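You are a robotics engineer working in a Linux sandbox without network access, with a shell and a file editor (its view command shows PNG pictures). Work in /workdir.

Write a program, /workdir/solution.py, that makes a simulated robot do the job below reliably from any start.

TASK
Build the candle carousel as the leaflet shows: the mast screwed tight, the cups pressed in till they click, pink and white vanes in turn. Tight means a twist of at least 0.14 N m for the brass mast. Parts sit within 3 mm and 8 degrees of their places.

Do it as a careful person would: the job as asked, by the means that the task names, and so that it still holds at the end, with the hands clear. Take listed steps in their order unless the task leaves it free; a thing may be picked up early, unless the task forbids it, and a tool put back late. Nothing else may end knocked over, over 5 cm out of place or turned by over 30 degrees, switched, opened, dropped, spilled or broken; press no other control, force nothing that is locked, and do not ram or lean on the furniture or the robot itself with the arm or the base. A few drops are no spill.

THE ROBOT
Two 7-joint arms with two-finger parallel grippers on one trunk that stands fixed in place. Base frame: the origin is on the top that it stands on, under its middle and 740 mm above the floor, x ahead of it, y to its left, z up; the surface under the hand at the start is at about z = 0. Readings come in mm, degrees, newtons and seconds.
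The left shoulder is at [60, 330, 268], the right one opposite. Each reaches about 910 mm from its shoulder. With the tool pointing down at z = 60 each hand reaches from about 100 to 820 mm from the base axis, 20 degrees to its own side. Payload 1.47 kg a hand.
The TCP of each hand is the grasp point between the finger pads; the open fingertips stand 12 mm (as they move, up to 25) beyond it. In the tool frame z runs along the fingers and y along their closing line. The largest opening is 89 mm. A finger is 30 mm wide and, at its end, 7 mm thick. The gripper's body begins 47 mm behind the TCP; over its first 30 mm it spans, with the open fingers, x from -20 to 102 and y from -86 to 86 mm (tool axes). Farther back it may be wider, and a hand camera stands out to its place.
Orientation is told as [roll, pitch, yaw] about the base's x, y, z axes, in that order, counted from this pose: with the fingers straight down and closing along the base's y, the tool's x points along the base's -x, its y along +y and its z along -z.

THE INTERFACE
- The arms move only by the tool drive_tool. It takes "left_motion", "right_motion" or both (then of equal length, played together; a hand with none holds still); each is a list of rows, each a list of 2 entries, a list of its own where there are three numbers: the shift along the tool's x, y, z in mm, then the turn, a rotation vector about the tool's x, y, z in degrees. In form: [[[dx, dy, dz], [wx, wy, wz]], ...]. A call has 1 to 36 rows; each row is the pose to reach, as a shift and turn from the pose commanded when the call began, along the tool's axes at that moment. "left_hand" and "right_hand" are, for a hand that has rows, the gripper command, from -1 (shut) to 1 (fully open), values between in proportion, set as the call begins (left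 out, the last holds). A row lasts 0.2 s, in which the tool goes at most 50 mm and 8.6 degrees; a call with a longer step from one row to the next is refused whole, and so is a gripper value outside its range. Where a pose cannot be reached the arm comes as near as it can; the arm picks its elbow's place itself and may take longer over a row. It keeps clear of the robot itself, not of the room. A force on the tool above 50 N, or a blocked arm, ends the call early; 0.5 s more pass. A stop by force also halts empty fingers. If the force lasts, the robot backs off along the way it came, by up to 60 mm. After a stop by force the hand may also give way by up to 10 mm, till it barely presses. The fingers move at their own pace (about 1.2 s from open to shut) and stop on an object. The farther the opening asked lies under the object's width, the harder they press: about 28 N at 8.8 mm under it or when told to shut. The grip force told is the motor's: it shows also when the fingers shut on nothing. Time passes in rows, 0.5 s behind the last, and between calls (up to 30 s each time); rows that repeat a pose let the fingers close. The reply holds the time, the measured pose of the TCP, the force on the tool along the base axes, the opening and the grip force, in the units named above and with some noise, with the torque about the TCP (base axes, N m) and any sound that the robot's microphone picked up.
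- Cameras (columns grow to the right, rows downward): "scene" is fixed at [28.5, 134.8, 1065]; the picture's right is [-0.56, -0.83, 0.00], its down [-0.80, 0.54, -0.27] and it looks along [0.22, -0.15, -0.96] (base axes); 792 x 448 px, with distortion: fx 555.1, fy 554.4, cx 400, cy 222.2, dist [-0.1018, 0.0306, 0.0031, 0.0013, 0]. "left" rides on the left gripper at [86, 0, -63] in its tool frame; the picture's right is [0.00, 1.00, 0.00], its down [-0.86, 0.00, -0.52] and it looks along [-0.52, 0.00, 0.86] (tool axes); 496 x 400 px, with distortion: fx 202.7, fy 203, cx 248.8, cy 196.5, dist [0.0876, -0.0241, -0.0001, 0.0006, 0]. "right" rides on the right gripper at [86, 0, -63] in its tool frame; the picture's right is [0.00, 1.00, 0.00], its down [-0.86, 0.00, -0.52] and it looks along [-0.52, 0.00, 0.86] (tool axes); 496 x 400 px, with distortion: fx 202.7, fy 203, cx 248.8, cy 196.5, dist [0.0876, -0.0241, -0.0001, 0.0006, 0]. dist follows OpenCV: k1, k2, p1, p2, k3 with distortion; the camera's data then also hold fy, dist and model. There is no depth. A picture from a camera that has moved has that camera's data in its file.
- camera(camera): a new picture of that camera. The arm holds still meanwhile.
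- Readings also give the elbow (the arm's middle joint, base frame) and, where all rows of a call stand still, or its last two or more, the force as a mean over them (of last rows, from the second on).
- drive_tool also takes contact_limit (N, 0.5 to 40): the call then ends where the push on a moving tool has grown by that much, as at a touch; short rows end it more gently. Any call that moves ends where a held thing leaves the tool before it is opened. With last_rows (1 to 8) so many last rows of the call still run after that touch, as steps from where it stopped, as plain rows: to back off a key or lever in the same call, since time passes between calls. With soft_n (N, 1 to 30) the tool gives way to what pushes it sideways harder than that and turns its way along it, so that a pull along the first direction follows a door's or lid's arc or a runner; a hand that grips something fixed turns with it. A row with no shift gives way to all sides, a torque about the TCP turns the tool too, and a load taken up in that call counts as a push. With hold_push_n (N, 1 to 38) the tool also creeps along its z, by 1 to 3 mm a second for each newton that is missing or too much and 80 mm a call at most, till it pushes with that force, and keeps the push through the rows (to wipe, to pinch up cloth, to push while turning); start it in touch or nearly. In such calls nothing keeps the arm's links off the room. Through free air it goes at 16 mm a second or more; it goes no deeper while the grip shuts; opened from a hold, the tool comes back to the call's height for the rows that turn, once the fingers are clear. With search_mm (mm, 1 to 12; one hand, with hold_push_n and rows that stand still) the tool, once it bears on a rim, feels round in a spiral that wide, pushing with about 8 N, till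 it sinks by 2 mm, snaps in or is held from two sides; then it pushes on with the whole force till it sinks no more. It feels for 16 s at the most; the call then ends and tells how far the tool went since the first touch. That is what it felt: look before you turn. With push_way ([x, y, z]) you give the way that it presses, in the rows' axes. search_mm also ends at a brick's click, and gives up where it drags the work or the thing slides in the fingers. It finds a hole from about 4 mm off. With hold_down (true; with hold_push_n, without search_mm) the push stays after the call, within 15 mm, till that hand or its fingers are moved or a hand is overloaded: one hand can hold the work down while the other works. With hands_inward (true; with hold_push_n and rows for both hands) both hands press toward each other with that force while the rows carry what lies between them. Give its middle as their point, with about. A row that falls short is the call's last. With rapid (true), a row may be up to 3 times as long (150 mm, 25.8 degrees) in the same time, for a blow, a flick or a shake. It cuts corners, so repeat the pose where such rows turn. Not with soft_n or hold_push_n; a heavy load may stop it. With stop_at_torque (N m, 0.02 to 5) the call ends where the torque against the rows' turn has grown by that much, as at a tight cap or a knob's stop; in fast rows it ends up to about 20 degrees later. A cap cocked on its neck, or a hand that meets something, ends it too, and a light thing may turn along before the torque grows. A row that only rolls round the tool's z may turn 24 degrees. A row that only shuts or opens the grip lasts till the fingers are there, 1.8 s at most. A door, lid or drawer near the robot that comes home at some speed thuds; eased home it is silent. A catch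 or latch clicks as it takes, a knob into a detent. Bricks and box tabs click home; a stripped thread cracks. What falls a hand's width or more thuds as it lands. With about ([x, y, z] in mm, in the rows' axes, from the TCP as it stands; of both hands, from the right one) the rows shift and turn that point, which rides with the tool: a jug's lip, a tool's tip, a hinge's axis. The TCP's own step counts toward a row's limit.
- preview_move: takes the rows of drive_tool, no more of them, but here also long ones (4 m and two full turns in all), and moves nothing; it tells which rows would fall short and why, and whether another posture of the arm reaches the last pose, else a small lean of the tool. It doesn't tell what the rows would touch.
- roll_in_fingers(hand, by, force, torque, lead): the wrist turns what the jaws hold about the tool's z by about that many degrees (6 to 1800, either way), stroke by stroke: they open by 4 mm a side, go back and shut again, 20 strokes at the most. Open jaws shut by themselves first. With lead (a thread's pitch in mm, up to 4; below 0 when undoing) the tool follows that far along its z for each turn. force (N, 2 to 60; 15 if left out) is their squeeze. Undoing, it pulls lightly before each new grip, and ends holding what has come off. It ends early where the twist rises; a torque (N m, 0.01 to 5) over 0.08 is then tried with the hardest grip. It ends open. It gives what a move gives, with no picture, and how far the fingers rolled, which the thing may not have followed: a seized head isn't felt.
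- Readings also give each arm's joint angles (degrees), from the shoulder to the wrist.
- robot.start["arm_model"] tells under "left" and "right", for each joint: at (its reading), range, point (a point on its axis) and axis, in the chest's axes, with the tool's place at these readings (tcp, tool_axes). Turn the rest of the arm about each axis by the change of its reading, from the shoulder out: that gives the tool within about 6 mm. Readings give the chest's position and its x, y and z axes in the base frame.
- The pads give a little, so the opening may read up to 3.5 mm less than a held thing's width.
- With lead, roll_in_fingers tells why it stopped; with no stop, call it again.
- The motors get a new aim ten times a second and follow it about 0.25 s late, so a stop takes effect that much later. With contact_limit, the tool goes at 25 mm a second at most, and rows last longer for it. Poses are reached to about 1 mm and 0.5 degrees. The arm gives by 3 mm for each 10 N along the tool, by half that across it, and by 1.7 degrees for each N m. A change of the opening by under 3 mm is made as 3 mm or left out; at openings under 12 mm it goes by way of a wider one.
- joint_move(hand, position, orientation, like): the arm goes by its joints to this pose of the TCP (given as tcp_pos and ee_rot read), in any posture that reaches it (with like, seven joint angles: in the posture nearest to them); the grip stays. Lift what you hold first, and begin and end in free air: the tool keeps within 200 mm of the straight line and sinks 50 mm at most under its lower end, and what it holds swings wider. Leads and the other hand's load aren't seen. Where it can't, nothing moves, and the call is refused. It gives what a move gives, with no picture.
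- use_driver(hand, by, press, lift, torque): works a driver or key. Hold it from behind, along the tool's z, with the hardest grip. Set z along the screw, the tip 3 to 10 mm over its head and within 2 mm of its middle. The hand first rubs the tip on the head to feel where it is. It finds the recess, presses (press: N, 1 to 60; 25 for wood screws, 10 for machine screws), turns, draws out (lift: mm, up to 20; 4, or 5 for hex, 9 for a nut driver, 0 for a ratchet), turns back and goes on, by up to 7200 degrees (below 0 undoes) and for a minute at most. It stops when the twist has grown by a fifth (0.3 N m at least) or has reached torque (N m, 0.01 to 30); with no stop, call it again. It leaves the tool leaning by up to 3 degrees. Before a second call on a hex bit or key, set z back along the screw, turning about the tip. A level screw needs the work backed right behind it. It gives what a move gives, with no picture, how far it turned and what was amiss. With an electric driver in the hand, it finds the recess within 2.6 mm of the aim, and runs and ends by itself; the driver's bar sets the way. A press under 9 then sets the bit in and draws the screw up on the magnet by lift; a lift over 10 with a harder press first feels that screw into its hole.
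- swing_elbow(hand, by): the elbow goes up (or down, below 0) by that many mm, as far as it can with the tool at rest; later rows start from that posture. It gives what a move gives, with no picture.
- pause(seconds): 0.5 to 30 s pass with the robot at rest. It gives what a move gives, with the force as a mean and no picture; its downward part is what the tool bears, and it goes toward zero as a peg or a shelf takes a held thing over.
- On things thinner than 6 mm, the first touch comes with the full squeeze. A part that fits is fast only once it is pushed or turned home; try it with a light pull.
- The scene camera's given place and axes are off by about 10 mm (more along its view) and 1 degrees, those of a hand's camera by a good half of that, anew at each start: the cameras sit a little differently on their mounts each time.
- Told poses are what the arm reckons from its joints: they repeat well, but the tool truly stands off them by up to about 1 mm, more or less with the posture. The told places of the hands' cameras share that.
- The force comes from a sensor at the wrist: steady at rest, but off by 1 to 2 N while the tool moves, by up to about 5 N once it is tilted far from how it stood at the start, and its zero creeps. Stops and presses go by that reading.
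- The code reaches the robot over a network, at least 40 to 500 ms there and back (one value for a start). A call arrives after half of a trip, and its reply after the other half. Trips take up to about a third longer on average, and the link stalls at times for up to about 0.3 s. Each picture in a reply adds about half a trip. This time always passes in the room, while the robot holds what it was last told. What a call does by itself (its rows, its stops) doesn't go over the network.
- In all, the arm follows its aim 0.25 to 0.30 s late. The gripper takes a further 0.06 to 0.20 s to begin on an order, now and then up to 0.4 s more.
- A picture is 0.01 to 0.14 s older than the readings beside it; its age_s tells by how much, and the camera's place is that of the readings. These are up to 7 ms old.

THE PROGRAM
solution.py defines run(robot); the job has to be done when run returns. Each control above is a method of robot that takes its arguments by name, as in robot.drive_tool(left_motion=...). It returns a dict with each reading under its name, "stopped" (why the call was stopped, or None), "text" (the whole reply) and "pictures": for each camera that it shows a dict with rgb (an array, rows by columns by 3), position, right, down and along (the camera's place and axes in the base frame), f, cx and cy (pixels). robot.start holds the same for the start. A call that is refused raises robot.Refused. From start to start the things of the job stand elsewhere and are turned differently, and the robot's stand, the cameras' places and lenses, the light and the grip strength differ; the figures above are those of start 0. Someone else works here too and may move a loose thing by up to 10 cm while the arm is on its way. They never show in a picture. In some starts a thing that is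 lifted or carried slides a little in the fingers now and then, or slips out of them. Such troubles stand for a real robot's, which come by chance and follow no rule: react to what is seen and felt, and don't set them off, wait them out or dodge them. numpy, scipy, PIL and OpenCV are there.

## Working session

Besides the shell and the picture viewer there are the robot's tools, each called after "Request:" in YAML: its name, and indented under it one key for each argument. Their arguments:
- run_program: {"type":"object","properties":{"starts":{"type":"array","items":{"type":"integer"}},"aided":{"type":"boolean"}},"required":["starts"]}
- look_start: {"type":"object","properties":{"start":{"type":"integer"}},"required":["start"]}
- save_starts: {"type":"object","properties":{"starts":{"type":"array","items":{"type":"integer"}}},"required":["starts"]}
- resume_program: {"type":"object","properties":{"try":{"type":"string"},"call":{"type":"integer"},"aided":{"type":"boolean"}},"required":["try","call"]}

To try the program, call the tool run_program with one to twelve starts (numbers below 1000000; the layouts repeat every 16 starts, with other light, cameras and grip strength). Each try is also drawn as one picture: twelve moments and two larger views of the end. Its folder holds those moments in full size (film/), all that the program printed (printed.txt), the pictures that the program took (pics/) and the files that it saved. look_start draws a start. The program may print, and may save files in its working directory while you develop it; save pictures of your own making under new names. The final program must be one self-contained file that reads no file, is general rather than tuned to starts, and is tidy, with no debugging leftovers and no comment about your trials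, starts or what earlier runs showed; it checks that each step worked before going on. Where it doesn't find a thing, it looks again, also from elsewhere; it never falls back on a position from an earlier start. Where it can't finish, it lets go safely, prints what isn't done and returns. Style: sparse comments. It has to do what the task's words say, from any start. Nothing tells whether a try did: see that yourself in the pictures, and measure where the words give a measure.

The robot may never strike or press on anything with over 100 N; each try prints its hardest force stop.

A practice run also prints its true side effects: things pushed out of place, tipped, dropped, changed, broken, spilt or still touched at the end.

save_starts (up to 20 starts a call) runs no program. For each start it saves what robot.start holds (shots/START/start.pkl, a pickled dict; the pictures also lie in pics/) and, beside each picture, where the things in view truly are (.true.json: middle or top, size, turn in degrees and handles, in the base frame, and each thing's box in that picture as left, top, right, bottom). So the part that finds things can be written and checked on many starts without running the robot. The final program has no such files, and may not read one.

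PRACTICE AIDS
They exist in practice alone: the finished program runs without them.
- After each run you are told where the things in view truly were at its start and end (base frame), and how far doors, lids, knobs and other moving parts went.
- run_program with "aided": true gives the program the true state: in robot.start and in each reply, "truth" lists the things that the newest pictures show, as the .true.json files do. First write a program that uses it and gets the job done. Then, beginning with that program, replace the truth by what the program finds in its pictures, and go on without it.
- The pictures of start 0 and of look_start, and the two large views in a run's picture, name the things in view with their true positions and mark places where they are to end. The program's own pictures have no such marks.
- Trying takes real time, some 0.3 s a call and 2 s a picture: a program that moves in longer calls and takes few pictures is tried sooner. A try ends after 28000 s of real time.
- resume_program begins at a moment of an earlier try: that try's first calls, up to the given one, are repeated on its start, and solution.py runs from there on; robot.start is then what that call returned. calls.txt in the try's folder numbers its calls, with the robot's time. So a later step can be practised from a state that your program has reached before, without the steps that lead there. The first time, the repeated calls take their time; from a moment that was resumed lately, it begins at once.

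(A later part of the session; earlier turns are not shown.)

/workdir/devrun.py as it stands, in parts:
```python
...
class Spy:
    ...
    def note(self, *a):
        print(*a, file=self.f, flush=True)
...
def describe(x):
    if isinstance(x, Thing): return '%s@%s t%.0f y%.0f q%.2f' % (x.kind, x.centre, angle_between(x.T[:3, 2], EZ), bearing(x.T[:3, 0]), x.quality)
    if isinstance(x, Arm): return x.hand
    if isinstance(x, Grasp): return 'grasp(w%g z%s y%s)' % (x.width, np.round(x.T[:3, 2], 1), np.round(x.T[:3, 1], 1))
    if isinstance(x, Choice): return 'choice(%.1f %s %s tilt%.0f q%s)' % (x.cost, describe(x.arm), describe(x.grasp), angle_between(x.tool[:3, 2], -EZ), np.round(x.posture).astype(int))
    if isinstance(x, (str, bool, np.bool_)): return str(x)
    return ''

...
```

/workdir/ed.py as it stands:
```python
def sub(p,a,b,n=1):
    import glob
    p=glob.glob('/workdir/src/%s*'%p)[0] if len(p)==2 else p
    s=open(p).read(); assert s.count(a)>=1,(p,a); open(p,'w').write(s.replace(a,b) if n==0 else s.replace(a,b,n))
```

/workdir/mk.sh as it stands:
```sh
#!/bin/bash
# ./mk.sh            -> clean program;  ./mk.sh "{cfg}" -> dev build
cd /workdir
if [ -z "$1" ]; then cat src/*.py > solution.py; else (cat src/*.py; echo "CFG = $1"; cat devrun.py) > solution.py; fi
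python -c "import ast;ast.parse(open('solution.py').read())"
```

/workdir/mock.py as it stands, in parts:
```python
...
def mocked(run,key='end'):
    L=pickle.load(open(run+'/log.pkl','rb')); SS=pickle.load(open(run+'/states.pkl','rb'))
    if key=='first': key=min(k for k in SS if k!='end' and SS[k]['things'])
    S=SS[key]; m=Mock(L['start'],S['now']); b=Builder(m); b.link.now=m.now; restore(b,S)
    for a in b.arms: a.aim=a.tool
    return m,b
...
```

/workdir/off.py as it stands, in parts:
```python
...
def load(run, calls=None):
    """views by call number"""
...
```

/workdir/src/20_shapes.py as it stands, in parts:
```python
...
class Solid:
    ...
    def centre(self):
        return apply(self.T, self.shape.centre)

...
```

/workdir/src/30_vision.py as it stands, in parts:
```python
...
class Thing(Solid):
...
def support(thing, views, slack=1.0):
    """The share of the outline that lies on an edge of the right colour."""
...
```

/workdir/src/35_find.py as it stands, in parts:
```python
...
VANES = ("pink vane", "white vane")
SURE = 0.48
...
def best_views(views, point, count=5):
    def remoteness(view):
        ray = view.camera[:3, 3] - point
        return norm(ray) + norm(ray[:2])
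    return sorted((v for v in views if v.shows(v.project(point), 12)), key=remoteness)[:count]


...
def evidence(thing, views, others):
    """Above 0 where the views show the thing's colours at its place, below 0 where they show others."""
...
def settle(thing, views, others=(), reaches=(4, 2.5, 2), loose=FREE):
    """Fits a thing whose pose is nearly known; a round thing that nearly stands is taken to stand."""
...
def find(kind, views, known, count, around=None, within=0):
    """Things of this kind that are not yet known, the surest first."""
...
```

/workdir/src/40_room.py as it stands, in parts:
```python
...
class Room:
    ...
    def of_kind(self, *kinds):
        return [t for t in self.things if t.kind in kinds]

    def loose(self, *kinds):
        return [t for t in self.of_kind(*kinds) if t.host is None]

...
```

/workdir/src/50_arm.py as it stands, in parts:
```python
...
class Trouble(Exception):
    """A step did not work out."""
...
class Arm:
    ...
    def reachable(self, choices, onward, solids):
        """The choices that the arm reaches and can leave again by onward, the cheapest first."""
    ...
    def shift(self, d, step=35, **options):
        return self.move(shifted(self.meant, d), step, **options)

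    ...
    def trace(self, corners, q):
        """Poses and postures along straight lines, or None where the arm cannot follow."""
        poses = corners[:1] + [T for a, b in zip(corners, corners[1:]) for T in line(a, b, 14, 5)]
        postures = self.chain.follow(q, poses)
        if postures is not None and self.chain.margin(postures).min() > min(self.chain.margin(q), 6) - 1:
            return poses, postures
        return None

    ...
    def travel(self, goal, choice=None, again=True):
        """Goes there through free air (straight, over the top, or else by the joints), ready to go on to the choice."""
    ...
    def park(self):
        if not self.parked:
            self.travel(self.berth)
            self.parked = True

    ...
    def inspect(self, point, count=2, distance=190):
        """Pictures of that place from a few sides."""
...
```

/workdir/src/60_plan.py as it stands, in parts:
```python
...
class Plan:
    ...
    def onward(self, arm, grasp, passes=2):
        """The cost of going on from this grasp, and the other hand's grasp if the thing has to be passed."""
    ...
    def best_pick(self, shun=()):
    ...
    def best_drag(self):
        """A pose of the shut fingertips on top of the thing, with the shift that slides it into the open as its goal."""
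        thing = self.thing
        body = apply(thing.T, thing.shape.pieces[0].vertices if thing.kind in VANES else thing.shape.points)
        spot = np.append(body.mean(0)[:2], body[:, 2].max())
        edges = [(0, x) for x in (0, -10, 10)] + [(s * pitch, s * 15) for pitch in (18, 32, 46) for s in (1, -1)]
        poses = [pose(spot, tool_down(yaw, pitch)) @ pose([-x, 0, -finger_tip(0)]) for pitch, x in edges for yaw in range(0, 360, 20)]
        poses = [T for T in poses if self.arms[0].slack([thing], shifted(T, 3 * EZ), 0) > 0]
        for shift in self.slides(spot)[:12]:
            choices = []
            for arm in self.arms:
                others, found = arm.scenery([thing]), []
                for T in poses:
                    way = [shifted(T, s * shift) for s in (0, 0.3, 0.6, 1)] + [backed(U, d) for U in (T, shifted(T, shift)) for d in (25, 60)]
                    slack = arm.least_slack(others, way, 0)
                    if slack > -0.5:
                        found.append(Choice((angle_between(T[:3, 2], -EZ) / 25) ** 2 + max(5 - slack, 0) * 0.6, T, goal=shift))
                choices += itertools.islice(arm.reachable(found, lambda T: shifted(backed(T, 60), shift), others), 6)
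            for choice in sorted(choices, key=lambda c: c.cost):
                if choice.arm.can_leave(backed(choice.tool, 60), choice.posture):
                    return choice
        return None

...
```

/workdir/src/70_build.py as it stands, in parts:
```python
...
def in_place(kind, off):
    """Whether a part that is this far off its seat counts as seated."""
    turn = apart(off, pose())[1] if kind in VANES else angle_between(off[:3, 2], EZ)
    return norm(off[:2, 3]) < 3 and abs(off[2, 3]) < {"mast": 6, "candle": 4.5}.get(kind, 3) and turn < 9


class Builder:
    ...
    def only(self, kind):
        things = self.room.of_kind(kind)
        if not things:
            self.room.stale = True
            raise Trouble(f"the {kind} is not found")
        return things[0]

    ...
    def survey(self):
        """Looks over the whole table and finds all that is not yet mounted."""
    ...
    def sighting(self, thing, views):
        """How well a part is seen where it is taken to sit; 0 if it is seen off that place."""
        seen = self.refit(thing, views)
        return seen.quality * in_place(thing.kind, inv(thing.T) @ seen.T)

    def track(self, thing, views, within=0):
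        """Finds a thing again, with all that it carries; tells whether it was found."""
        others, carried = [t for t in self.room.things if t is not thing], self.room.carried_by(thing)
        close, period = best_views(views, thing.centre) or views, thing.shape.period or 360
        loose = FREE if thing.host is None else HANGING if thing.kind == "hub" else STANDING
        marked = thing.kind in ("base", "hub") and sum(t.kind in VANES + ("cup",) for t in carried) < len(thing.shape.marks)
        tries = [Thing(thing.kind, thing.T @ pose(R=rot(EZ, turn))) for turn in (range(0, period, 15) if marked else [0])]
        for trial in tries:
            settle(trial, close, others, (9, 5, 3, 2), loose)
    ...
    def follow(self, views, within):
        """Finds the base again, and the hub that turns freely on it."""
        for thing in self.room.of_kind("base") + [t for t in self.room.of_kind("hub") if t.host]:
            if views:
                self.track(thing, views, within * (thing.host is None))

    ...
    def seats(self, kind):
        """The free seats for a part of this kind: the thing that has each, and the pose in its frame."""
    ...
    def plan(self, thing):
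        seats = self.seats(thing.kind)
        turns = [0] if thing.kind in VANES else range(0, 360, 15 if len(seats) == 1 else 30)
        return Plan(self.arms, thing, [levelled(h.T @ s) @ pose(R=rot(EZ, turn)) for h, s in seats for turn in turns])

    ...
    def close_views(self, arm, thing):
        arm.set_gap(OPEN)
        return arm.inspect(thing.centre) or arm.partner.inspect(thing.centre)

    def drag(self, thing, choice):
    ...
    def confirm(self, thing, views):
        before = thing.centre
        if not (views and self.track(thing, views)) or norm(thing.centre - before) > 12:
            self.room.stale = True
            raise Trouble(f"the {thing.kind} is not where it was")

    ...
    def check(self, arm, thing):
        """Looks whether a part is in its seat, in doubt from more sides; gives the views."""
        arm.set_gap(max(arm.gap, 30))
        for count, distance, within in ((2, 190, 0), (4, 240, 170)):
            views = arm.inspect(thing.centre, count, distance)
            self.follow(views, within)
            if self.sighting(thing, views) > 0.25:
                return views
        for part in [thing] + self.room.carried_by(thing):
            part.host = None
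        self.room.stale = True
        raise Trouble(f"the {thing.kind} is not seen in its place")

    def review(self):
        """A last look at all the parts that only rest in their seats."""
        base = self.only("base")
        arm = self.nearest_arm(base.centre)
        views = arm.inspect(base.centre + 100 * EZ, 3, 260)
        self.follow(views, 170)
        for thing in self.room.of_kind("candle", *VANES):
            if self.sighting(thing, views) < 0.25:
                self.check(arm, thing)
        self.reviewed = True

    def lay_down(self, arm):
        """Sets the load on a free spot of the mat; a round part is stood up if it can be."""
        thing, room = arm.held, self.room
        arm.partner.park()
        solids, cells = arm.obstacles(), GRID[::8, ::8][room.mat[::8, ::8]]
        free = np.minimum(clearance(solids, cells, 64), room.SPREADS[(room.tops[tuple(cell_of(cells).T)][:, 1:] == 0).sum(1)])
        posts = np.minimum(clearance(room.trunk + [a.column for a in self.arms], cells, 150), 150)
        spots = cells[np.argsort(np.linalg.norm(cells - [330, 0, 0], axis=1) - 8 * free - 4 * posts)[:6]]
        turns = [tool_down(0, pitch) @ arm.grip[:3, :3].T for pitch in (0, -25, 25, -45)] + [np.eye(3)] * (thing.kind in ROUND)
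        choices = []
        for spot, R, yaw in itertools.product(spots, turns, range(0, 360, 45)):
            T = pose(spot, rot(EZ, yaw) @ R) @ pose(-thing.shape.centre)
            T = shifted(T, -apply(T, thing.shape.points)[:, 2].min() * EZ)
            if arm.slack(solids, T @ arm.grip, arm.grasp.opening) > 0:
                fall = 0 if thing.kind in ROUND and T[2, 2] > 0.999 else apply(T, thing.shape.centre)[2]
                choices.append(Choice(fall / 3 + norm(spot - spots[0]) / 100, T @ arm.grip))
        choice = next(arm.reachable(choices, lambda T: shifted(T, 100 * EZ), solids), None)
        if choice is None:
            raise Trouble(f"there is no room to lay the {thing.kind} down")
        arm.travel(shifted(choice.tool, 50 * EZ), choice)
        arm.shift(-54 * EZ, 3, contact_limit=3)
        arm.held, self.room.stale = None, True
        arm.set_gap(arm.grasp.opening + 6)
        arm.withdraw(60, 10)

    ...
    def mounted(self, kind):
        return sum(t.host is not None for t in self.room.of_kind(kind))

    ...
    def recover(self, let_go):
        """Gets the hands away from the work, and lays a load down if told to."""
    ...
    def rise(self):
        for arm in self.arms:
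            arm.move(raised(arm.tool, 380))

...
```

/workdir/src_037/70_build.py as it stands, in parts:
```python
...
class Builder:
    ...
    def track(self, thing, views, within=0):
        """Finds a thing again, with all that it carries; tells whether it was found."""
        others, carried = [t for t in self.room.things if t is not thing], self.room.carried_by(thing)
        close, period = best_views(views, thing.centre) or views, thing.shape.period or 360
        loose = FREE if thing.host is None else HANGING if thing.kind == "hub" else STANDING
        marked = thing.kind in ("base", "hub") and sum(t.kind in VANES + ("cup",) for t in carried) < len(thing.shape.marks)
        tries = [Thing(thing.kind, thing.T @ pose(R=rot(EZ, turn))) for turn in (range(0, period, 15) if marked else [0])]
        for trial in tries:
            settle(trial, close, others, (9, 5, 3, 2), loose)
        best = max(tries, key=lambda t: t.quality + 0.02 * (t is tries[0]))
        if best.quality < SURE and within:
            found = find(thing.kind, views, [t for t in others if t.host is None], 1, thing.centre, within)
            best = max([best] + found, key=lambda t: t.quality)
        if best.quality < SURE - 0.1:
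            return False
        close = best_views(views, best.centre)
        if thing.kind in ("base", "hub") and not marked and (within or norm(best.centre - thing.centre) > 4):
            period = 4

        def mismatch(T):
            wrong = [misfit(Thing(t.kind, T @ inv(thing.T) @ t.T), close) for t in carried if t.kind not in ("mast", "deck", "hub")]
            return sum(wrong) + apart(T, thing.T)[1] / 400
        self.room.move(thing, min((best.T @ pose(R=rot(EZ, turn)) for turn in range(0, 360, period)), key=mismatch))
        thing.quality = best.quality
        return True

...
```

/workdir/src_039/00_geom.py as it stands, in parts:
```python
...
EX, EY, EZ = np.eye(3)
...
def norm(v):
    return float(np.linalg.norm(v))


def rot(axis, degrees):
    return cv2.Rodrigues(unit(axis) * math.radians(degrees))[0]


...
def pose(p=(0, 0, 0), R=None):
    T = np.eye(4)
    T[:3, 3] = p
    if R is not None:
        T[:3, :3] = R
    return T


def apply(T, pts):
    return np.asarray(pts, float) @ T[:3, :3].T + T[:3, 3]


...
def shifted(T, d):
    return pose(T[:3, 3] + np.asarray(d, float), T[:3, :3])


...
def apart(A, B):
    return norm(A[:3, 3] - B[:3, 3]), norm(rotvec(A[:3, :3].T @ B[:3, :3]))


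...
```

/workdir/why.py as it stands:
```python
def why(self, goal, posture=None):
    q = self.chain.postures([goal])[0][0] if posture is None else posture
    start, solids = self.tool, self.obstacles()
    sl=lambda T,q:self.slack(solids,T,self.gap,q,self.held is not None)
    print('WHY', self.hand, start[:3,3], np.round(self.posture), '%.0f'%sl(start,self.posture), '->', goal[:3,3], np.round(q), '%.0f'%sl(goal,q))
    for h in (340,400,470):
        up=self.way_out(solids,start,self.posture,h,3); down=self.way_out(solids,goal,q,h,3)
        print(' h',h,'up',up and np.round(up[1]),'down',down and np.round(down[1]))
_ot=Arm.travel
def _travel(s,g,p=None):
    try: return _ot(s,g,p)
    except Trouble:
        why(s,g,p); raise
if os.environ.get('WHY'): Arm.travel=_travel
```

View /workdir/v/a.png

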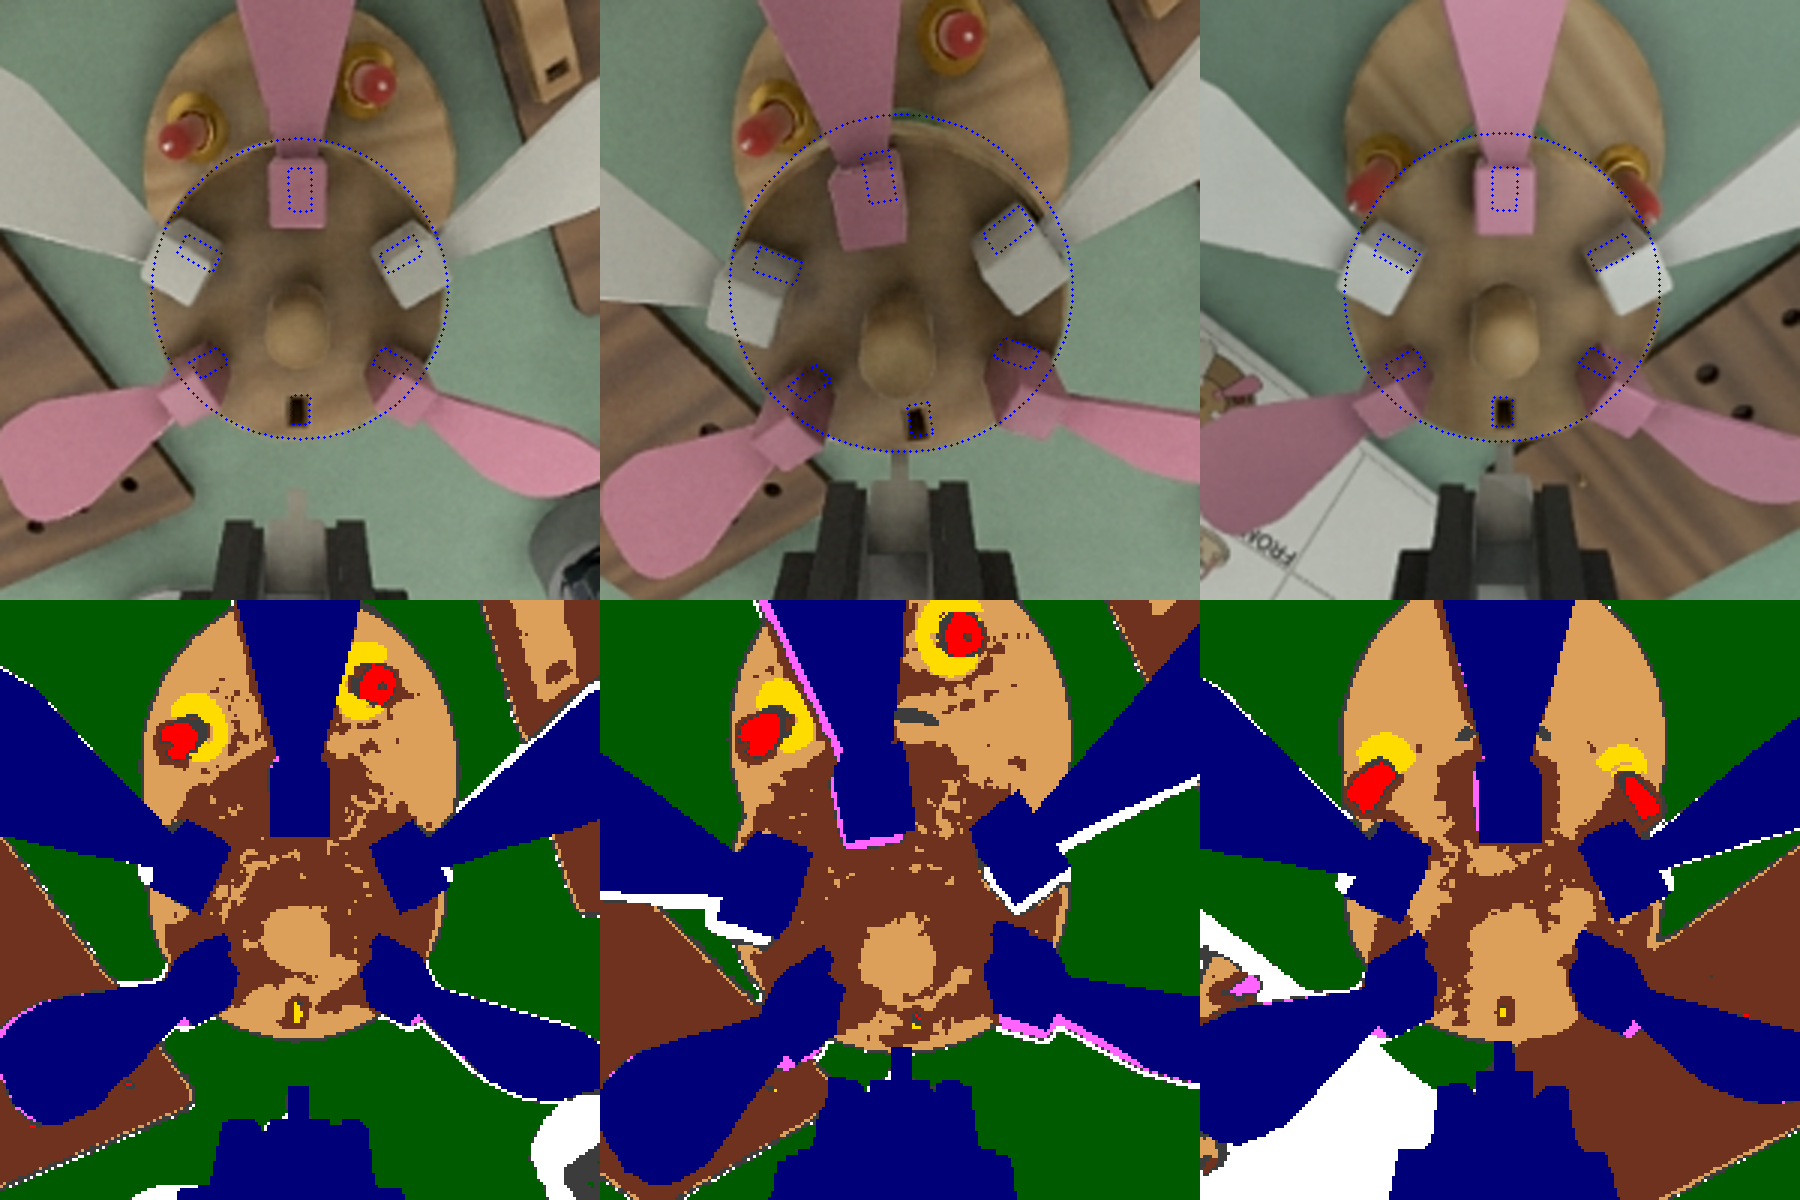

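```bash
cd /workdir && cat > p8.py <<'EOF'
from ed import sub
sub('70', '''        tries = [Thing(thing.kind, thing.T @ pose(R=rot(EZ, turn))) for turn in (range(0, period, 15) if marked else [0])]
        for trial in tries:
            settle(trial, close, others, (9, 5, 3, 2), loose)
        best = max(tries, key=lambda t: t.quality + 0.02 * (t is tries[0]))
        if best.quality < SURE and within:
            found = find(thing.kind, views, [t for t in others if t.host is None], 1, thing.centre, within)
            best = max([best] + found, key=lambda t: t.quality)
        if best.quality < SURE - (0.2 if thing.kind == "hub" and carried else 0.1):
            return False
        close, moved = best_views(views, best.centre, 3), norm(best.centre - thing.centre) > 4
        if thing.kind in ("base", "hub") and not marked and (within or moved):
            period = 4
''', '''        turns = sorted(np.arange(-2, 3) * period / 5, key=abs) if marked else [0]
        tries = [Thing(thing.kind, thing.T @ pose(R=rot(EZ, turn))) for turn in turns]
        for trial in tries:
            settle(trial, close, others, (9, 5, 3, 2), loose)
            if thing.kind == "hub":
                trial.quality += sum(support(Thing(t.kind, trial.T @ t.seat), close, 2) for t in carried) / 6
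        best = max(tries, key=lambda t: t.quality + 0.02 * (t is tries[0]))
        if best.quality < SURE and within:
            found = find(thing.kind, views, [t for t in others if t.host is None], 1, thing.centre, within)
            best = max([best] + found, key=lambda t: t.quality)
        if best.quality < SURE - 0.1 - 0.03 * len(carried) * (thing.kind == "hub"):
            return False
        close, moved = best_views(views, best.centre, 3), norm(best.centre - thing.centre) > 4
        if not marked and (thing.kind == "hub" or thing.kind == "base" and (within or moved)):
            period = 5
''')
sub('70', '''            second = plan.onward(arm, arm.grasp)[1]
''', '''            present = copy.copy(arm.grasp)
            present.T, present.final = arm.grip, False
            second = plan.onward(arm, present)[1]
''')
EOF
python p8.py
cat > t64.py <<'EOF'
exec(open('mock.py').read().split("if __name__")[0])
np.set_printoptions(precision=2)
# evidence of mounted parts / empty seats at the views that precede each step
for run in sys.argv[1].split(','):
    SS=pickle.load(open('runs/%s/states.pkl'%run,'rb'))
    steps=[int(l.split()[4]) for l in open('runs/%s/trace.txt'%run) if l.startswith('==== step')]
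    SS,V=load(run,[k for s in steps for k in range(s-11,s+1)])
    for s in sorted(set(steps)):
        vs=[V[k] for k in range(s-11,s+1) if k in V and V[k].gap>25][-2:]
        if len(vs)<2 or not SS[s]['things']: continue
        m,b=mocked('runs/'+run,s); T=b.room.things
        if not any(t.host and t.kind=='candle' for t in T): continue
        t0=time.time(); h0=[t.T for t in T if t.kind=='hub']; b.follow(vs,0); dt=time.time()-t0
        ev=lambda t:evidence(t,best_views(vs,t.centre),T)
        out=' '.join('%s%.1f'%(t.kind[0] if t.kind!='cup' else 'u',ev(t)) for t in T if t.host and t.kind!='cup')
        emp=' '.join('%s%.1f'%(k[0],ev(Thing(k,h.T@se))) for k in ('candle','hub')+VANES if k in ('candle','hub') or b.mounted('hub') for h,se in b.seats(k))
        hub=b.only('hub'); print(run[4:],s,'%.0fs'%dt,'hub q%.2f %.0f'%(hub.quality,apart(h0[0],hub.T)[1]),out,'| EMPTY',emp)
EOF
python t64.py 039_start5,039_start0,039_start2
```

```text
start5 364 0s hub q0.91 0 m-0.3 d0.6 c0.6 | EMPTY c-0.8 c-0.8 c-0.8 h-0.5
start5 404 0s hub q0.91 0 m-0.3 d0.6 c0.6 c0.6 | EMPTY c-0.8 c-0.8 h-0.5
start5 449 0s hub q0.91 0 m-0.3 d0.5 c0.6 c0.6 c0.6 | EMPTY c-0.8 h-0.4
start5 493 0s hub q0.91 0 m-0.3 d0.6 c0.5 c0.5 c0.6 c0.5 | EMPTY h-0.4
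start5 530 0s hub q0.80 0 h0.8 m-0.5 d0.4 c0.6 c0.4 c0.7 c0.6 | EMPTY p-0.8 p-0.8 p-0.7 p-0.6 p-0.7 p-0.8 w-0.8 w-0.8 w-0.7 w-0.6 w-0.7 w-0.6
start5 575 0s hub q0.83 1 h0.8 m-0.6 d0.3 c0.5 c-0.2 c0.8 c0.6 p0.7 | EMPTY p-0.8 p-0.8 w-0.8 w-0.6 w-0.7
start5 700 0s hub q0.87 1 h0.8 m-0.5 d0.2 c0.7 c0.0 c0.6 c0.3 p0.7 w0.6 | EMPTY p-0.7 p-0.7 w-0.8 w-0.8
start5 773 0s hub q0.95 0 h0.8 m-0.5 d0.3 c0.5 c-0.2 c0.6 c0.7 p0.7 p0.7 w0.6 | EMPTY p-0.8 w-0.7 w-0.7
start5 896 0s hub q0.97 1 h0.7 m-0.5 d0.3 c0.3 c0.4 c0.7 c0.5 p0.7 p0.7 w0.6 w0.7 | EMPTY p-0.8 w-0.5
start5 976 0s hub q0.83 1 h0.7 m-0.4 d0.1 c0.7 c0.6 c0.7 c0.0 p0.8 p0.7 p0.6 w0.7 w0.6 | EMPTY w-0.8
start5 1051 0s hub q0.77 7 h0.6 m-0.4 d0.3 c0.6 c0.5 c0.5 c0.5 p0.6 p0.8 p0.7 w0.6 w0.5 | EMPTY w0.6
start0 413 0s hub q0.91 0 m-0.3 c0.6 d0.5 | EMPTY c-0.8 c-0.8 c-0.8 h-0.4
start0 466 0s hub q0.91 0 m-0.3 c0.7 c0.6 d0.6 | EMPTY c-0.8 c-0.8 h-0.4
start0 509 0s hub q0.91 0 m-0.3 c0.6 c0.6 c0.5 d0.5 | EMPTY c-0.8 h-0.4
start0 554 0s hub q0.91 0 m-0.3 c0.5 c0.5 c0.5 c0.4 d0.5 | EMPTY h-0.5
start0 590 0s hub q0.82 0 h0.8 m-0.7 c0.6 c0.7 c-0.4 c0.6 d0.4 | EMPTY p-0.8 p-0.7 p-0.6 p-0.6 p-0.7 p-0.8 w-0.8 w-0.6 w-0.5 w-0.7 w-0.7 w-0.7
start0 638 0s hub q0.81 1 h0.8 m0.0 c0.5 c0.8 c0.4 c0.6 p0.8 d0.1 | EMPTY p-0.8 p-0.8 w-0.8 w-0.8 w-0.4
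start0 859 0s hub q0.90 1 h0.8 m-0.2 c0.7 c0.5 c0.6 c0.4 p0.7 w0.8 d0.2 | EMPTY p-0.8 p-0.7 w-0.8 w-0.8
start0 927 0s hub q0.87 0 h0.8 m-0.5 c0.6 c0.0 c0.6 c0.5 p0.7 p0.7 w0.6 d0.4 | EMPTY p-0.8 w-0.8 w-0.6
start0 1103 0s hub q0.91 1 h0.7 m-0.4 c0.6 c0.7 c0.0 c0.5 p0.7 p0.6 w0.5 w0.6 d0.0 | EMPTY p-0.8 w-0.8
start0 1118 0s hub q0.49 0 h0.0 m0.0 c0.0 c0.0 c0.5 c0.0 p0.0 p0.0 w0.0 w0.0 d0.3 | EMPTY p0.0 w0.0
start0 1450 0s hub q0.95 0 h0.7 m-0.4 c-0.4 c0.6 c0.6 c0.4 p0.7 p0.7 w0.7 w0.7 d0.2 p0.7 | EMPTY w-0.8
start0 1577 0s hub q0.42 2 h0.4 m-0.4 c0.1 c-0.6 c0.0 c-0.1 p0.2 p0.3 w0.3 w0.3 d-0.5 p0.3 | EMPTY w0.2
start0 1654 0s hub q0.37 0 h0.0 m0.0 c0.0 c0.0 c0.0 c0.0 p0.0 p0.0 w0.0 w0.0 d0.0 p0.0 | EMPTY w0.0
start0 1741 0s hub q0.38 0 h0.0 m0.0 c0.0 c0.0 c0.0 c0.0 p0.0 p0.0 w0.0 w0.0 d0.0 p0.0 | EMPTY w0.0
start0 1812 1s hub q0.64 1 h0.6 m-0.3 c0.0 c0.2 c0.3 p0.5 p0.4 w0.4 w0.5 d0.4 p0.6 w0.6 | EMPTY c0.0
start0 1869 1s hub q0.67 6 h0.6 m-0.1 c0.4 c0.3 c0.1 p0.2 p0.0 w0.1 w0.0 d0.6 p0.6 w0.1 | EMPTY c-0.2
start2 445 0s hub q0.88 0 m-0.3 d0.6 c0.6 | EMPTY c-0.8 c-0.8 c-0.8 h-0.6
start2 486 0s hub q0.88 0 m-0.4 d0.6 c0.6 c0.6 | EMPTY c-0.8 c-0.8 h-0.4
start2 572 0s hub q0.88 0 m-0.3 d0.6 c0.7 c0.6 c0.6 | EMPTY c-0.7 h-0.3
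start2 577 1s hub q0.88 0 m0.0 d0.0 c0.0 c0.0 c0.0 | EMPTY c0.0 h0.0
start2 671 0s hub q0.88 0 m-0.3 d0.6 c0.6 c0.6 c0.6 c0.6 | EMPTY h-0.5
start2 708 0s hub q0.83 0 m-0.6 d0.4 c0.6 c-0.1 c0.7 h0.8 c0.6 | EMPTY p-0.7 p-0.5 p-0.5 p-0.8 p-0.8 p-0.8 w-0.7 w-0.4 w-0.5 w-0.8 w-0.8 w-0.8
start2 804 0s hub q0.81 1 m-0.5 d0.3 c0.7 c0.6 c0.5 h0.8 c0.0 p0.7 | EMPTY p-0.7 p-0.8 w-0.7 w-0.7 w-0.0
start2 954 0s hub q0.91 0 m-0.6 d0.5 c-0.1 c-0.3 c0.7 h0.8 c0.7 p0.7 w0.5 | EMPTY p-0.8 p-0.8 w-0.6 w-0.8
start2 1089 0s hub q0.90 1 m-0.5 d0.2 c0.6 c0.0 c0.5 h0.8 c0.8 p0.6 w0.8 p0.7 | EMPTY p-0.8 w-0.6 w-0.7
start2 1154 0s hub q0.79 0 m-0.4 d0.2 c0.0 c-0.3 c0.8 h0.7 c0.6 p0.5 w0.6 p0.6 w0.5 | EMPTY p-0.8 w-0.8
start2 1399 0s hub q0.95 0 m-0.2 d0.0 c0.8 c0.2 c0.6 h0.7 c0.6 p0.6 w0.6 p0.7 w0.6 w0.5 | EMPTY p-0.7
start2 1449 0s hub q0.62 0 m0.0 d0.0 c0.0 c0.0 c0.0 h0.0 c0.0 p0.0 w0.0 p0.0 w0.0 w0.0 | EMPTY p0.0
start2 1492 0s hub q0.55 0 m0.0 d0.0 c0.0 c0.0 c0.0 h0.0 c0.0 p0.0 w0.0 p0.0 w0.0 w0.0 | EMPTY p0.0
start2 1544 0s hub q0.55 1 m-0.2 d0.4 c0.0 c0.3 c0.5 h0.6 c0.4 p0.0 w0.5 p0.0 w0.0 w0.4 | EMPTY p-0.7
start2 1592 0s hub q0.64 0 m0.0 d0.0 c0.0 c0.0 c0.0 h0.0 c0.0 p0.0 w0.0 p0.0 w0.0 w0.0 | EMPTY p0.0
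start2 1635 0s hub q0.56 0 m0.0 d0.0 c0.0 c0.0 c0.0 h0.0 c0.0 p0.0 w0.0 p0.0 w0.0 w0.0 | EMPTY p0.0
```

```bash
cd /workdir && cat > p9.py <<'EOF'
from ed import sub
sub('70', '''SURE - 0.1 - 0.03 * len(carried) * (thing.kind == "hub"):''', '''SURE - 0.1:''')
sub('70', '''    return norm(off[:2, 3]) < 3 and abs(off[2, 3]) < {"mast": 6, "candle": 4.5}.get(kind, 3) and turn < 9
''', '''    return norm(off[:2, 3]) < 4 and abs(off[2, 3]) < (4 if kind in ("deck", "hub") else 6) and turn < 12
''')
sub('70', '''    def track(self, thing, views, within=0):''', '''    def presence(self, thing, views):
        """Above 0 if a part shows in its seat, below 0 if the seat shows without it."""
        votes = [evidence(thing, [view], self.room.things) for view in views] + [0]
        return 1 if max(votes) > 0.35 or self.sighting(thing, views) > 0.25 else min(votes) + max(votes)

    def track(self, thing, views, within=0):''')
sub('70', '''        for count, distance, within in ((2, 190, 0), (4, 240, 170)):
            views = arm.inspect(thing.centre, count, distance)
            self.follow(views, within)
            if self.sighting(thing, views) > 0.25:
''', '''        for count, distance, within, need in ((2, 190, 0, 0.5), (4, 240, 170, -0.3)):
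            views = arm.inspect(thing.centre, count, distance)
            self.follow(views, within)
            if self.presence(thing, views) > need:
''')
sub('70', '''        for thing in self.room.of_kind("candle", *VANES):
            if self.sighting(thing, views) < 0.25:
''', '''        for thing in self.room.of_kind("hub", "candle", *VANES):
            if self.presence(thing, views) < -0.3:
''')
sub('70', '''        choice = next(arm.reachable(choices, lambda T: shifted(T, 100 * EZ), solids), None)
        if choice is None:
            raise Trouble(f"there is no room to lay the {thing.kind} down")
        arm.travel(shifted(choice.tool, 50 * EZ), choice)
        arm.shift(-54 * EZ, 3, contact_limit=3)
        arm.held, self.room.stale = None, True
''', '''        for choice in itertools.islice(arm.reachable(choices, lambda T: shifted(T, 100 * EZ), solids), 0, 12, 3):
            with contextlib.suppress(Trouble):
                arm.travel(shifted(choice.tool, 50 * EZ), choice)
                break
        else:
            raise Trouble(f"there is no room to lay the {thing.kind} down")
        self.set_down(arm)

    def set_down(self, arm):
        """Lowers the load onto what lies under it, and lets go."""
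        if arm.held:
            arm.shift(-(apply(arm.held.T, arm.held.shape.points)[:, 2].min() + 4) * EZ, 3, contact_limit=3)
        arm.held, self.room.stale = None, True
''')
sub('70', '''        for arm in self.arms:
            with contextlib.suppress(Trouble):
                arm.park()
''', '''        for arm in self.arms:
            with contextlib.suppress(Trouble):
                if arm.held:
                    self.set_down(arm)
                arm.park()
''')
EOF
python p9.py
cat > e1.py <<'EOF'
b.rise(); b.survey()
vanes=sorted(b.room.loose(*VANES),key=lambda t:-t.centre[0]-t.centre[1])
for t in [vanes[0],vanes[0]]+vanes[1:]:
    try:
        c=b.plan(t).best_drag()
        spy.note('RESULT',describe(t),c and describe(c),c and c.goal)
        if not c: continue
        b.confirm(t,b.close_views(c.arm,t)); c=b.plan(t).best_drag()
        if not c: continue
        T=t.T; b.drag(t,c); spy.note('RESULT moved',t.centre-apply(T,t.shape.centre),apply(t.T,[0,0,11])-apply(T,[0,0,11]),c.goal,describe(t), describe(b.plan(t).best_pick() or 0))
    except Trouble as e:
        spy.note('RESULT trouble',e); b.recover(False)
EOF
./mk.sh "{'exp':'e1.py'}"
```

```text
(no output)
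```

Request:
run_program:
  starts: [2]
  aided: true

```text
start 2: the program ran to its end; ended at 394 s after 178 calls; force stops 0; side effects: none; picture: runs/041_start2/film.png
truly, at the start (base frame, mm): carousel base middle [383.0, 442.0, 17.0], turned -9.0 degrees; toadstool deck middle [445.0, 754.0, 28.0], turned -87.0 degrees; red chime candle middle [342.0, 770.0, 39.0], turned -87.0 degrees; red chime candle middle [345.0, 730.0, 39.0], turned -87.0 degrees; red chime candle middle [347.0, 690.0, 39.0], turned -87.0 degrees; red chime candle middle [349.0, 651.0, 39.0], turned -87.0 degrees; rotor hub middle [195.0, 199.0, 34.0], turned 134.0 degrees; pink vane middle [199.0, 338.0, 8.0], turned -134.0 degrees; white vane middle [183.0, 534.0, 12.0], turned 162.0 degrees; pink vane middle [558.0, 118.0, 9.0], turned -123.0 degrees; white vane middle [407.0, 38.0, 15.0], turned -160.0 degrees; pink vane middle [520.0, 335.0, 8.0], turned 100.0 degrees; white vane middle [532.0, 83.0, 21.0], turned -55.0 degrees; brass mast middle [456.0, 666.0, 92.0], turned -87.0 degrees; brass candle cup middle [88.0, 635.0, 13.0], turned -96.0 degrees; brass candle cup middle [124.0, 479.0, 13.0], turned 172.0 degrees
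truly, at the end (base frame, mm): carousel base middle [383.0, 442.0, 17.0], turned -9.0 degrees; toadstool deck middle [445.0, 754.0, 28.0], turned -87.0 degrees; red chime candle middle [342.0, 770.0, 39.0], turned -87.0 degrees; red chime candle middle [345.0, 730.0, 39.0], turned -87.0 degrees; red chime candle middle [347.0, 690.0, 39.0], turned -87.0 degrees; red chime candle middle [349.0, 651.0, 39.0], turned -87.0 degrees; rotor hub middle [195.0, 199.0, 34.0], turned 134.0 degrees; pink vane middle [199.0, 338.0, 12.0], turned -139.0 degrees; white vane middle [184.0, 537.0, 12.0], turned 160.0 degrees; pink vane middle [559.0, 118.0, 8.0], turned -122.0 degrees; white vane middle [416.0, 26.0, 12.0], turned -156.0 degrees; pink vane middle [486.0, 375.0, 12.0], turned 99.0 degrees; white vane middle [515.0, 58.0, 12.0], turned -63.0 degrees; brass mast middle [456.0, 666.0, 92.0], turned -87.0 degrees; brass candle cup middle [88.0, 635.0, 13.0], turned -96.0 degrees; brass candle cup middle [124.0, 479.0, 13.0], turned 172.0 degrees
calls 178 pics 41 cpu 71 left 19
```

```bash
cd /workdir; grep RESULT runs/041_start2/trace.txt | cut -c1-220; grep -A3 -B2 "hold_pu" runs/041_start2/trace.txt | grep "^#" | cut -c1-170
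```

```text
RESULT pink vane@[519.9 334.4   9.3] t75 y100 q0.85 choice(3.4 left  tilt0 q[ -15   16   18  132   -9   33 -150]) [-9.6 54.2  0. ]
RESULT moved [-6.9 22.3 -0.6] [-8.3 22.4 -0.1] [-9.6 54.2  0. ] pink vane@[512.8 357.2   9.3] t74 y98 q0.84 
RESULT pink vane@[512.8 357.2   9.3] t74 y98 q0.84 choice(0.7 left  tilt0 q[ -21   15   21  134  -10   32 -152]) [-23.   19.3   0. ]
RESULT moved [-26.7  18.    2.8] [-26.3  18.4  -3.1] [-23.   19.3   0. ] pink vane@[486.1 375.2  11.9] t90 y99 q0.83 choice(22.1 left grasp(w12 z[ 0.   1.  -0.3] y[1. 0. 0.]) tilt21 q[  -1   11   -2  144  -57   13 -121])
RESULT white vane@[183.9 534.2  13. ] t90 y162 q0.82 choice(0.6 left  tilt18 q[-54  -1   0 154   3  45   4]) [30.  0.  0.]
RESULT moved [1.  2.9 1. ] [-0.   1.6  0.1] [30.  0.  0.] white vane@[185.2 537.   14.1] t89 y158 q0.83 choice(11.6 left grasp(w2 z[-0.3  0.8  0.5] y[ 0.   0.5 -0.9]) tilt30 q[-70   3   0 149   7  58  91])
RESULT pink vane@[558.1 117.2  10.1] t75 y-123 q0.80 choice(0.0 left  tilt0 q[  21   29    0  110    0   41 -119]) [-30.   0.   0.]
RESULT moved [ 0.2  0.1 -0.7] [ 0.3 -0.  -1.1] [-30.   0.   0.] pink vane@[558.8 116.7   9. ] t76 y-123 q0.80 choice(15.1 left grasp(w12 z[ 0.   1.  -0.3] y[-1. -0.  0.]) tilt5 q[ 41  34 -25 107  22  48 150])
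RESULT white vane@[532.3  82.6  21.8] t155 y-55 q0.87 choice(0.6 left  tilt18 q[  17   30    1  107   18   54 -134]) [-15. -26.   0.]
RESULT moved [-16.9 -24.8  -7.3] [ -9.2 -21.4  -5.7] [-15. -26.   0.] white vane@[514.8  58.2  13.9] t90 y-64 q0.89 choice(12.1 right grasp(w2 z[0.  0.9 0.5] y[ 0.  -0.5  0.9]) tilt33 q[ 47  30  -6 116 -67  18 -15])
RESULT pink vane@[199.6 337.7   8.9] t73 y-134 q0.88 choice(1.2 left  tilt18 q[-19 -19   1 171   9  45  14]) [30.  0.  0.]
RESULT moved [-0.5 -0.5  2.9] [ 0.8 -3.2 -3. ] [30.  0.  0.] pink vane@[199.3 337.2  11.8] t90 y-139 q0.76 choice(15.5 left grasp(w2 z[0.3 0.8 0.5] y[-0.  -0.5  0.9]) tilt40 q[-46 -15   2 174  33  57 -33])
RESULT white vane@[407.4  38.2  15.3] t138 y-160 q0.86 choice(0.0 left  tilt0 q[ 36  16   0 130   0  34 116]) [30.  0.  0.]
RESULT trouble the fingertips missed the white vane
# 69 L drive 11 contact=4 t139 [513.1 301.5  49.4] [ 0  0 20] F [ 0.  -0.1  0.2] g 0.0
# 70 L drive 9 contact=2 t141 [513.2 301.6  41.6] [ 0  0 20] F [-0.2  0.   0.7] g 0.0 stopped in row 8 (left hand): TOUCH as much as w
# 71 L drive 24 hold_pu=3 contact=10 t147 [503.3 356.4  42.1] [ 0  0 20] F [ 0.4 -0.3  1.8] g 0.0
# 72 L drive 4  t148 [502.9 355.3  47.2] [ 0  0 20] F [0.  0.1 0. ] g 0.0
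# 73 L drive 7  t150 [502.8 356.   98.4] [ 0  0 20] F [-0.1  0.3 -0.2] g 0.0
# 74 L drive 2 left_ha=1.0 t152 [502.9 356.1  98.1] [ 0  0 20] F [-0.1  0.   0. ] g 88.3
# 85 L drive 12 contact=4 t173 [504.7 323.9  49. ] [ 0  0 20] F [-0.2  0.2  0.3] g 0.0
# 86 L drive 9 contact=2 t176 [504.7 323.7  38.1] [ 0  0 20] F [-0.3  0.   0.8] g 0.0 stopped in row 9 (left hand): TOUCH as much as w
# 87 L drive 24 hold_pu=3 contact=10 t182 [482.7 342.   37.8] [ 0  0 20] F [ 1.3 -1.7  3.9] g 0.0
# 88 L drive 4  t183 [481.1 343.2  42.5] [ 0  0 20] F [-0.1  0.   0. ] g 0.0
# 89 L drive 7  t186 [481.9 342.7  93. ] [ 0  0 20] F [-0.2 -0.1  0. ] g 0.0
# 90 L drive 2 left_ha=1.0 t188 [481.8 342.7  92.6] [ 0  0 20] F [-0.1  0.   0.1] g 88.3
# 101 L drive 11 contact=4 t215 [216.  530.6  45. ] [   0    0 -120] F [-0.3 -0.1  0.3] g 0.0
# 102 L drive 10 contact=2 t217 [216.1 530.5  38.2] [   0    0 -120] F [ 0.1 -0.1  0.6] g 0.0 stopped in row 7 (left hand): TOUCH as much as w
# 103 L drive 24 hold_pu=3 contact=10 t222 [246.3 529.7  24.6] [   0    0 -120] F [-0.3 -0.2  0.1] g 0.0
# 104 L drive 4  t224 [246.8 530.2  30.4] [   0    0 -120] F [-0.3 -0.1  0.1] g 0.0
# 105 L drive 7  t226 [246.  529.8  80.6] [   0    0 -120] F [-0.3 -0.1  0. ] g 0.0
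# 106 L drive 2 left_ha=1.0 t228 [246.1 529.8  80.4] [   0    0 -120] F [-0.5  0.1  0. ] g 88.8
# 125 L drive 11 contact=4 t269 [569.9 133.8  49.3] [ 0  0 40] F [-0.2  0.   0.2] g 0.0
# 126 L drive 10 contact=2 t271 [570.3 133.5  41.8] [ 0  0 40] F [-0.5  0.1  0.1] g 0.0 stopped in row 7 (left hand): TOUCH as much as w
# 127 L drive 24 hold_pu=3 contact=10 t277 [540.  133.5  27.7] [ 0  0 40] F [-0.4  0.   0.1] g 0.0
# 128 L drive 4  t278 [539.7 133.4  33.9] [ 0  0 40] F [-0.2 -0.2 -0.2] g 0.0
# 129 L drive 6  t280 [539.6 133.3  83.8] [ 0  0 40] F [-0.1 -0.2 -0.2] g 0.0
# 130 L drive 2 left_ha=1.0 t283 [539.7 133.3  83.5] [ 0  0 40] F [-0.3 -0.2 -0.3] g 88.8
# 142 L drive 11 contact=4 t308 [532.7 122.1  50.1] [ 0 18 40] F [-0.3 -0.1  0.1] g 0.0
# 143 L drive 9 contact=2 t310 [533.  122.2  44.8] [ 0 18 40] F [-0.3  0.   0.6] g 0.0 stopped in row 6 (left hand): TOUCH as much as w
# 144 L drive 24 hold_pu=3 contact=10 t315 [520.1  99.2  36.8] [ 0 18 40] F [-0.4  0.   0. ] g 0.0 stopped in row 24 (left hand): TOUCH as much as 
# 145 L drive 4  t317 [520.7  99.6  42.9] [ 0 18 40] F [-0.3  0.1  0. ] g 0.0
# 146 L drive 6  t319 [532.  109.2  90.3] [ 0 18 40] F [-0.3 -0.1 -0.2] g 0.0
# 147 L drive 2 left_ha=1.0 t321 [531.9 109.3  89.9] [ 0 18 40] F [-0.4 -0.2 -0.2] g 88.8
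# 158 L drive 12 contact=4 t346 [239.6 371.   43.8] [   0  -18 -140] F [-0.3  0.1  0.1] g 0.0
# 159 L drive 10 contact=2 t349 [238.8 371.   33. ] [   0  -18 -140] F [-0.2  0.2  0.8] g 0.0 stopped in row 10 (left hand): TOUCH as much as 
# 160 L drive 24 hold_pu=3 contact=10 t353 [259.1 371.3  27.9] [   0  -18 -140] F [-0.2  0.1  0.4] g 0.0 stopped in row 19 (left hand): TOUCH as much as 
# 161 L drive 4  t355 [258.8 371.3  33.4] [   0  -18 -140] F [-0.4  0.1 -0.1] g 0.0
# 162 L drive 7  t357 [271.3 381.2  81.5] [   0  -18 -140] F [-0.3  0.2 -0.2] g 0.0
# 163 L drive 2 left_ha=1.0 t359 [271.3 381.2  81.3] [   0  -18 -140] F [-0.2  0.2 -0.2] g 88.8
```

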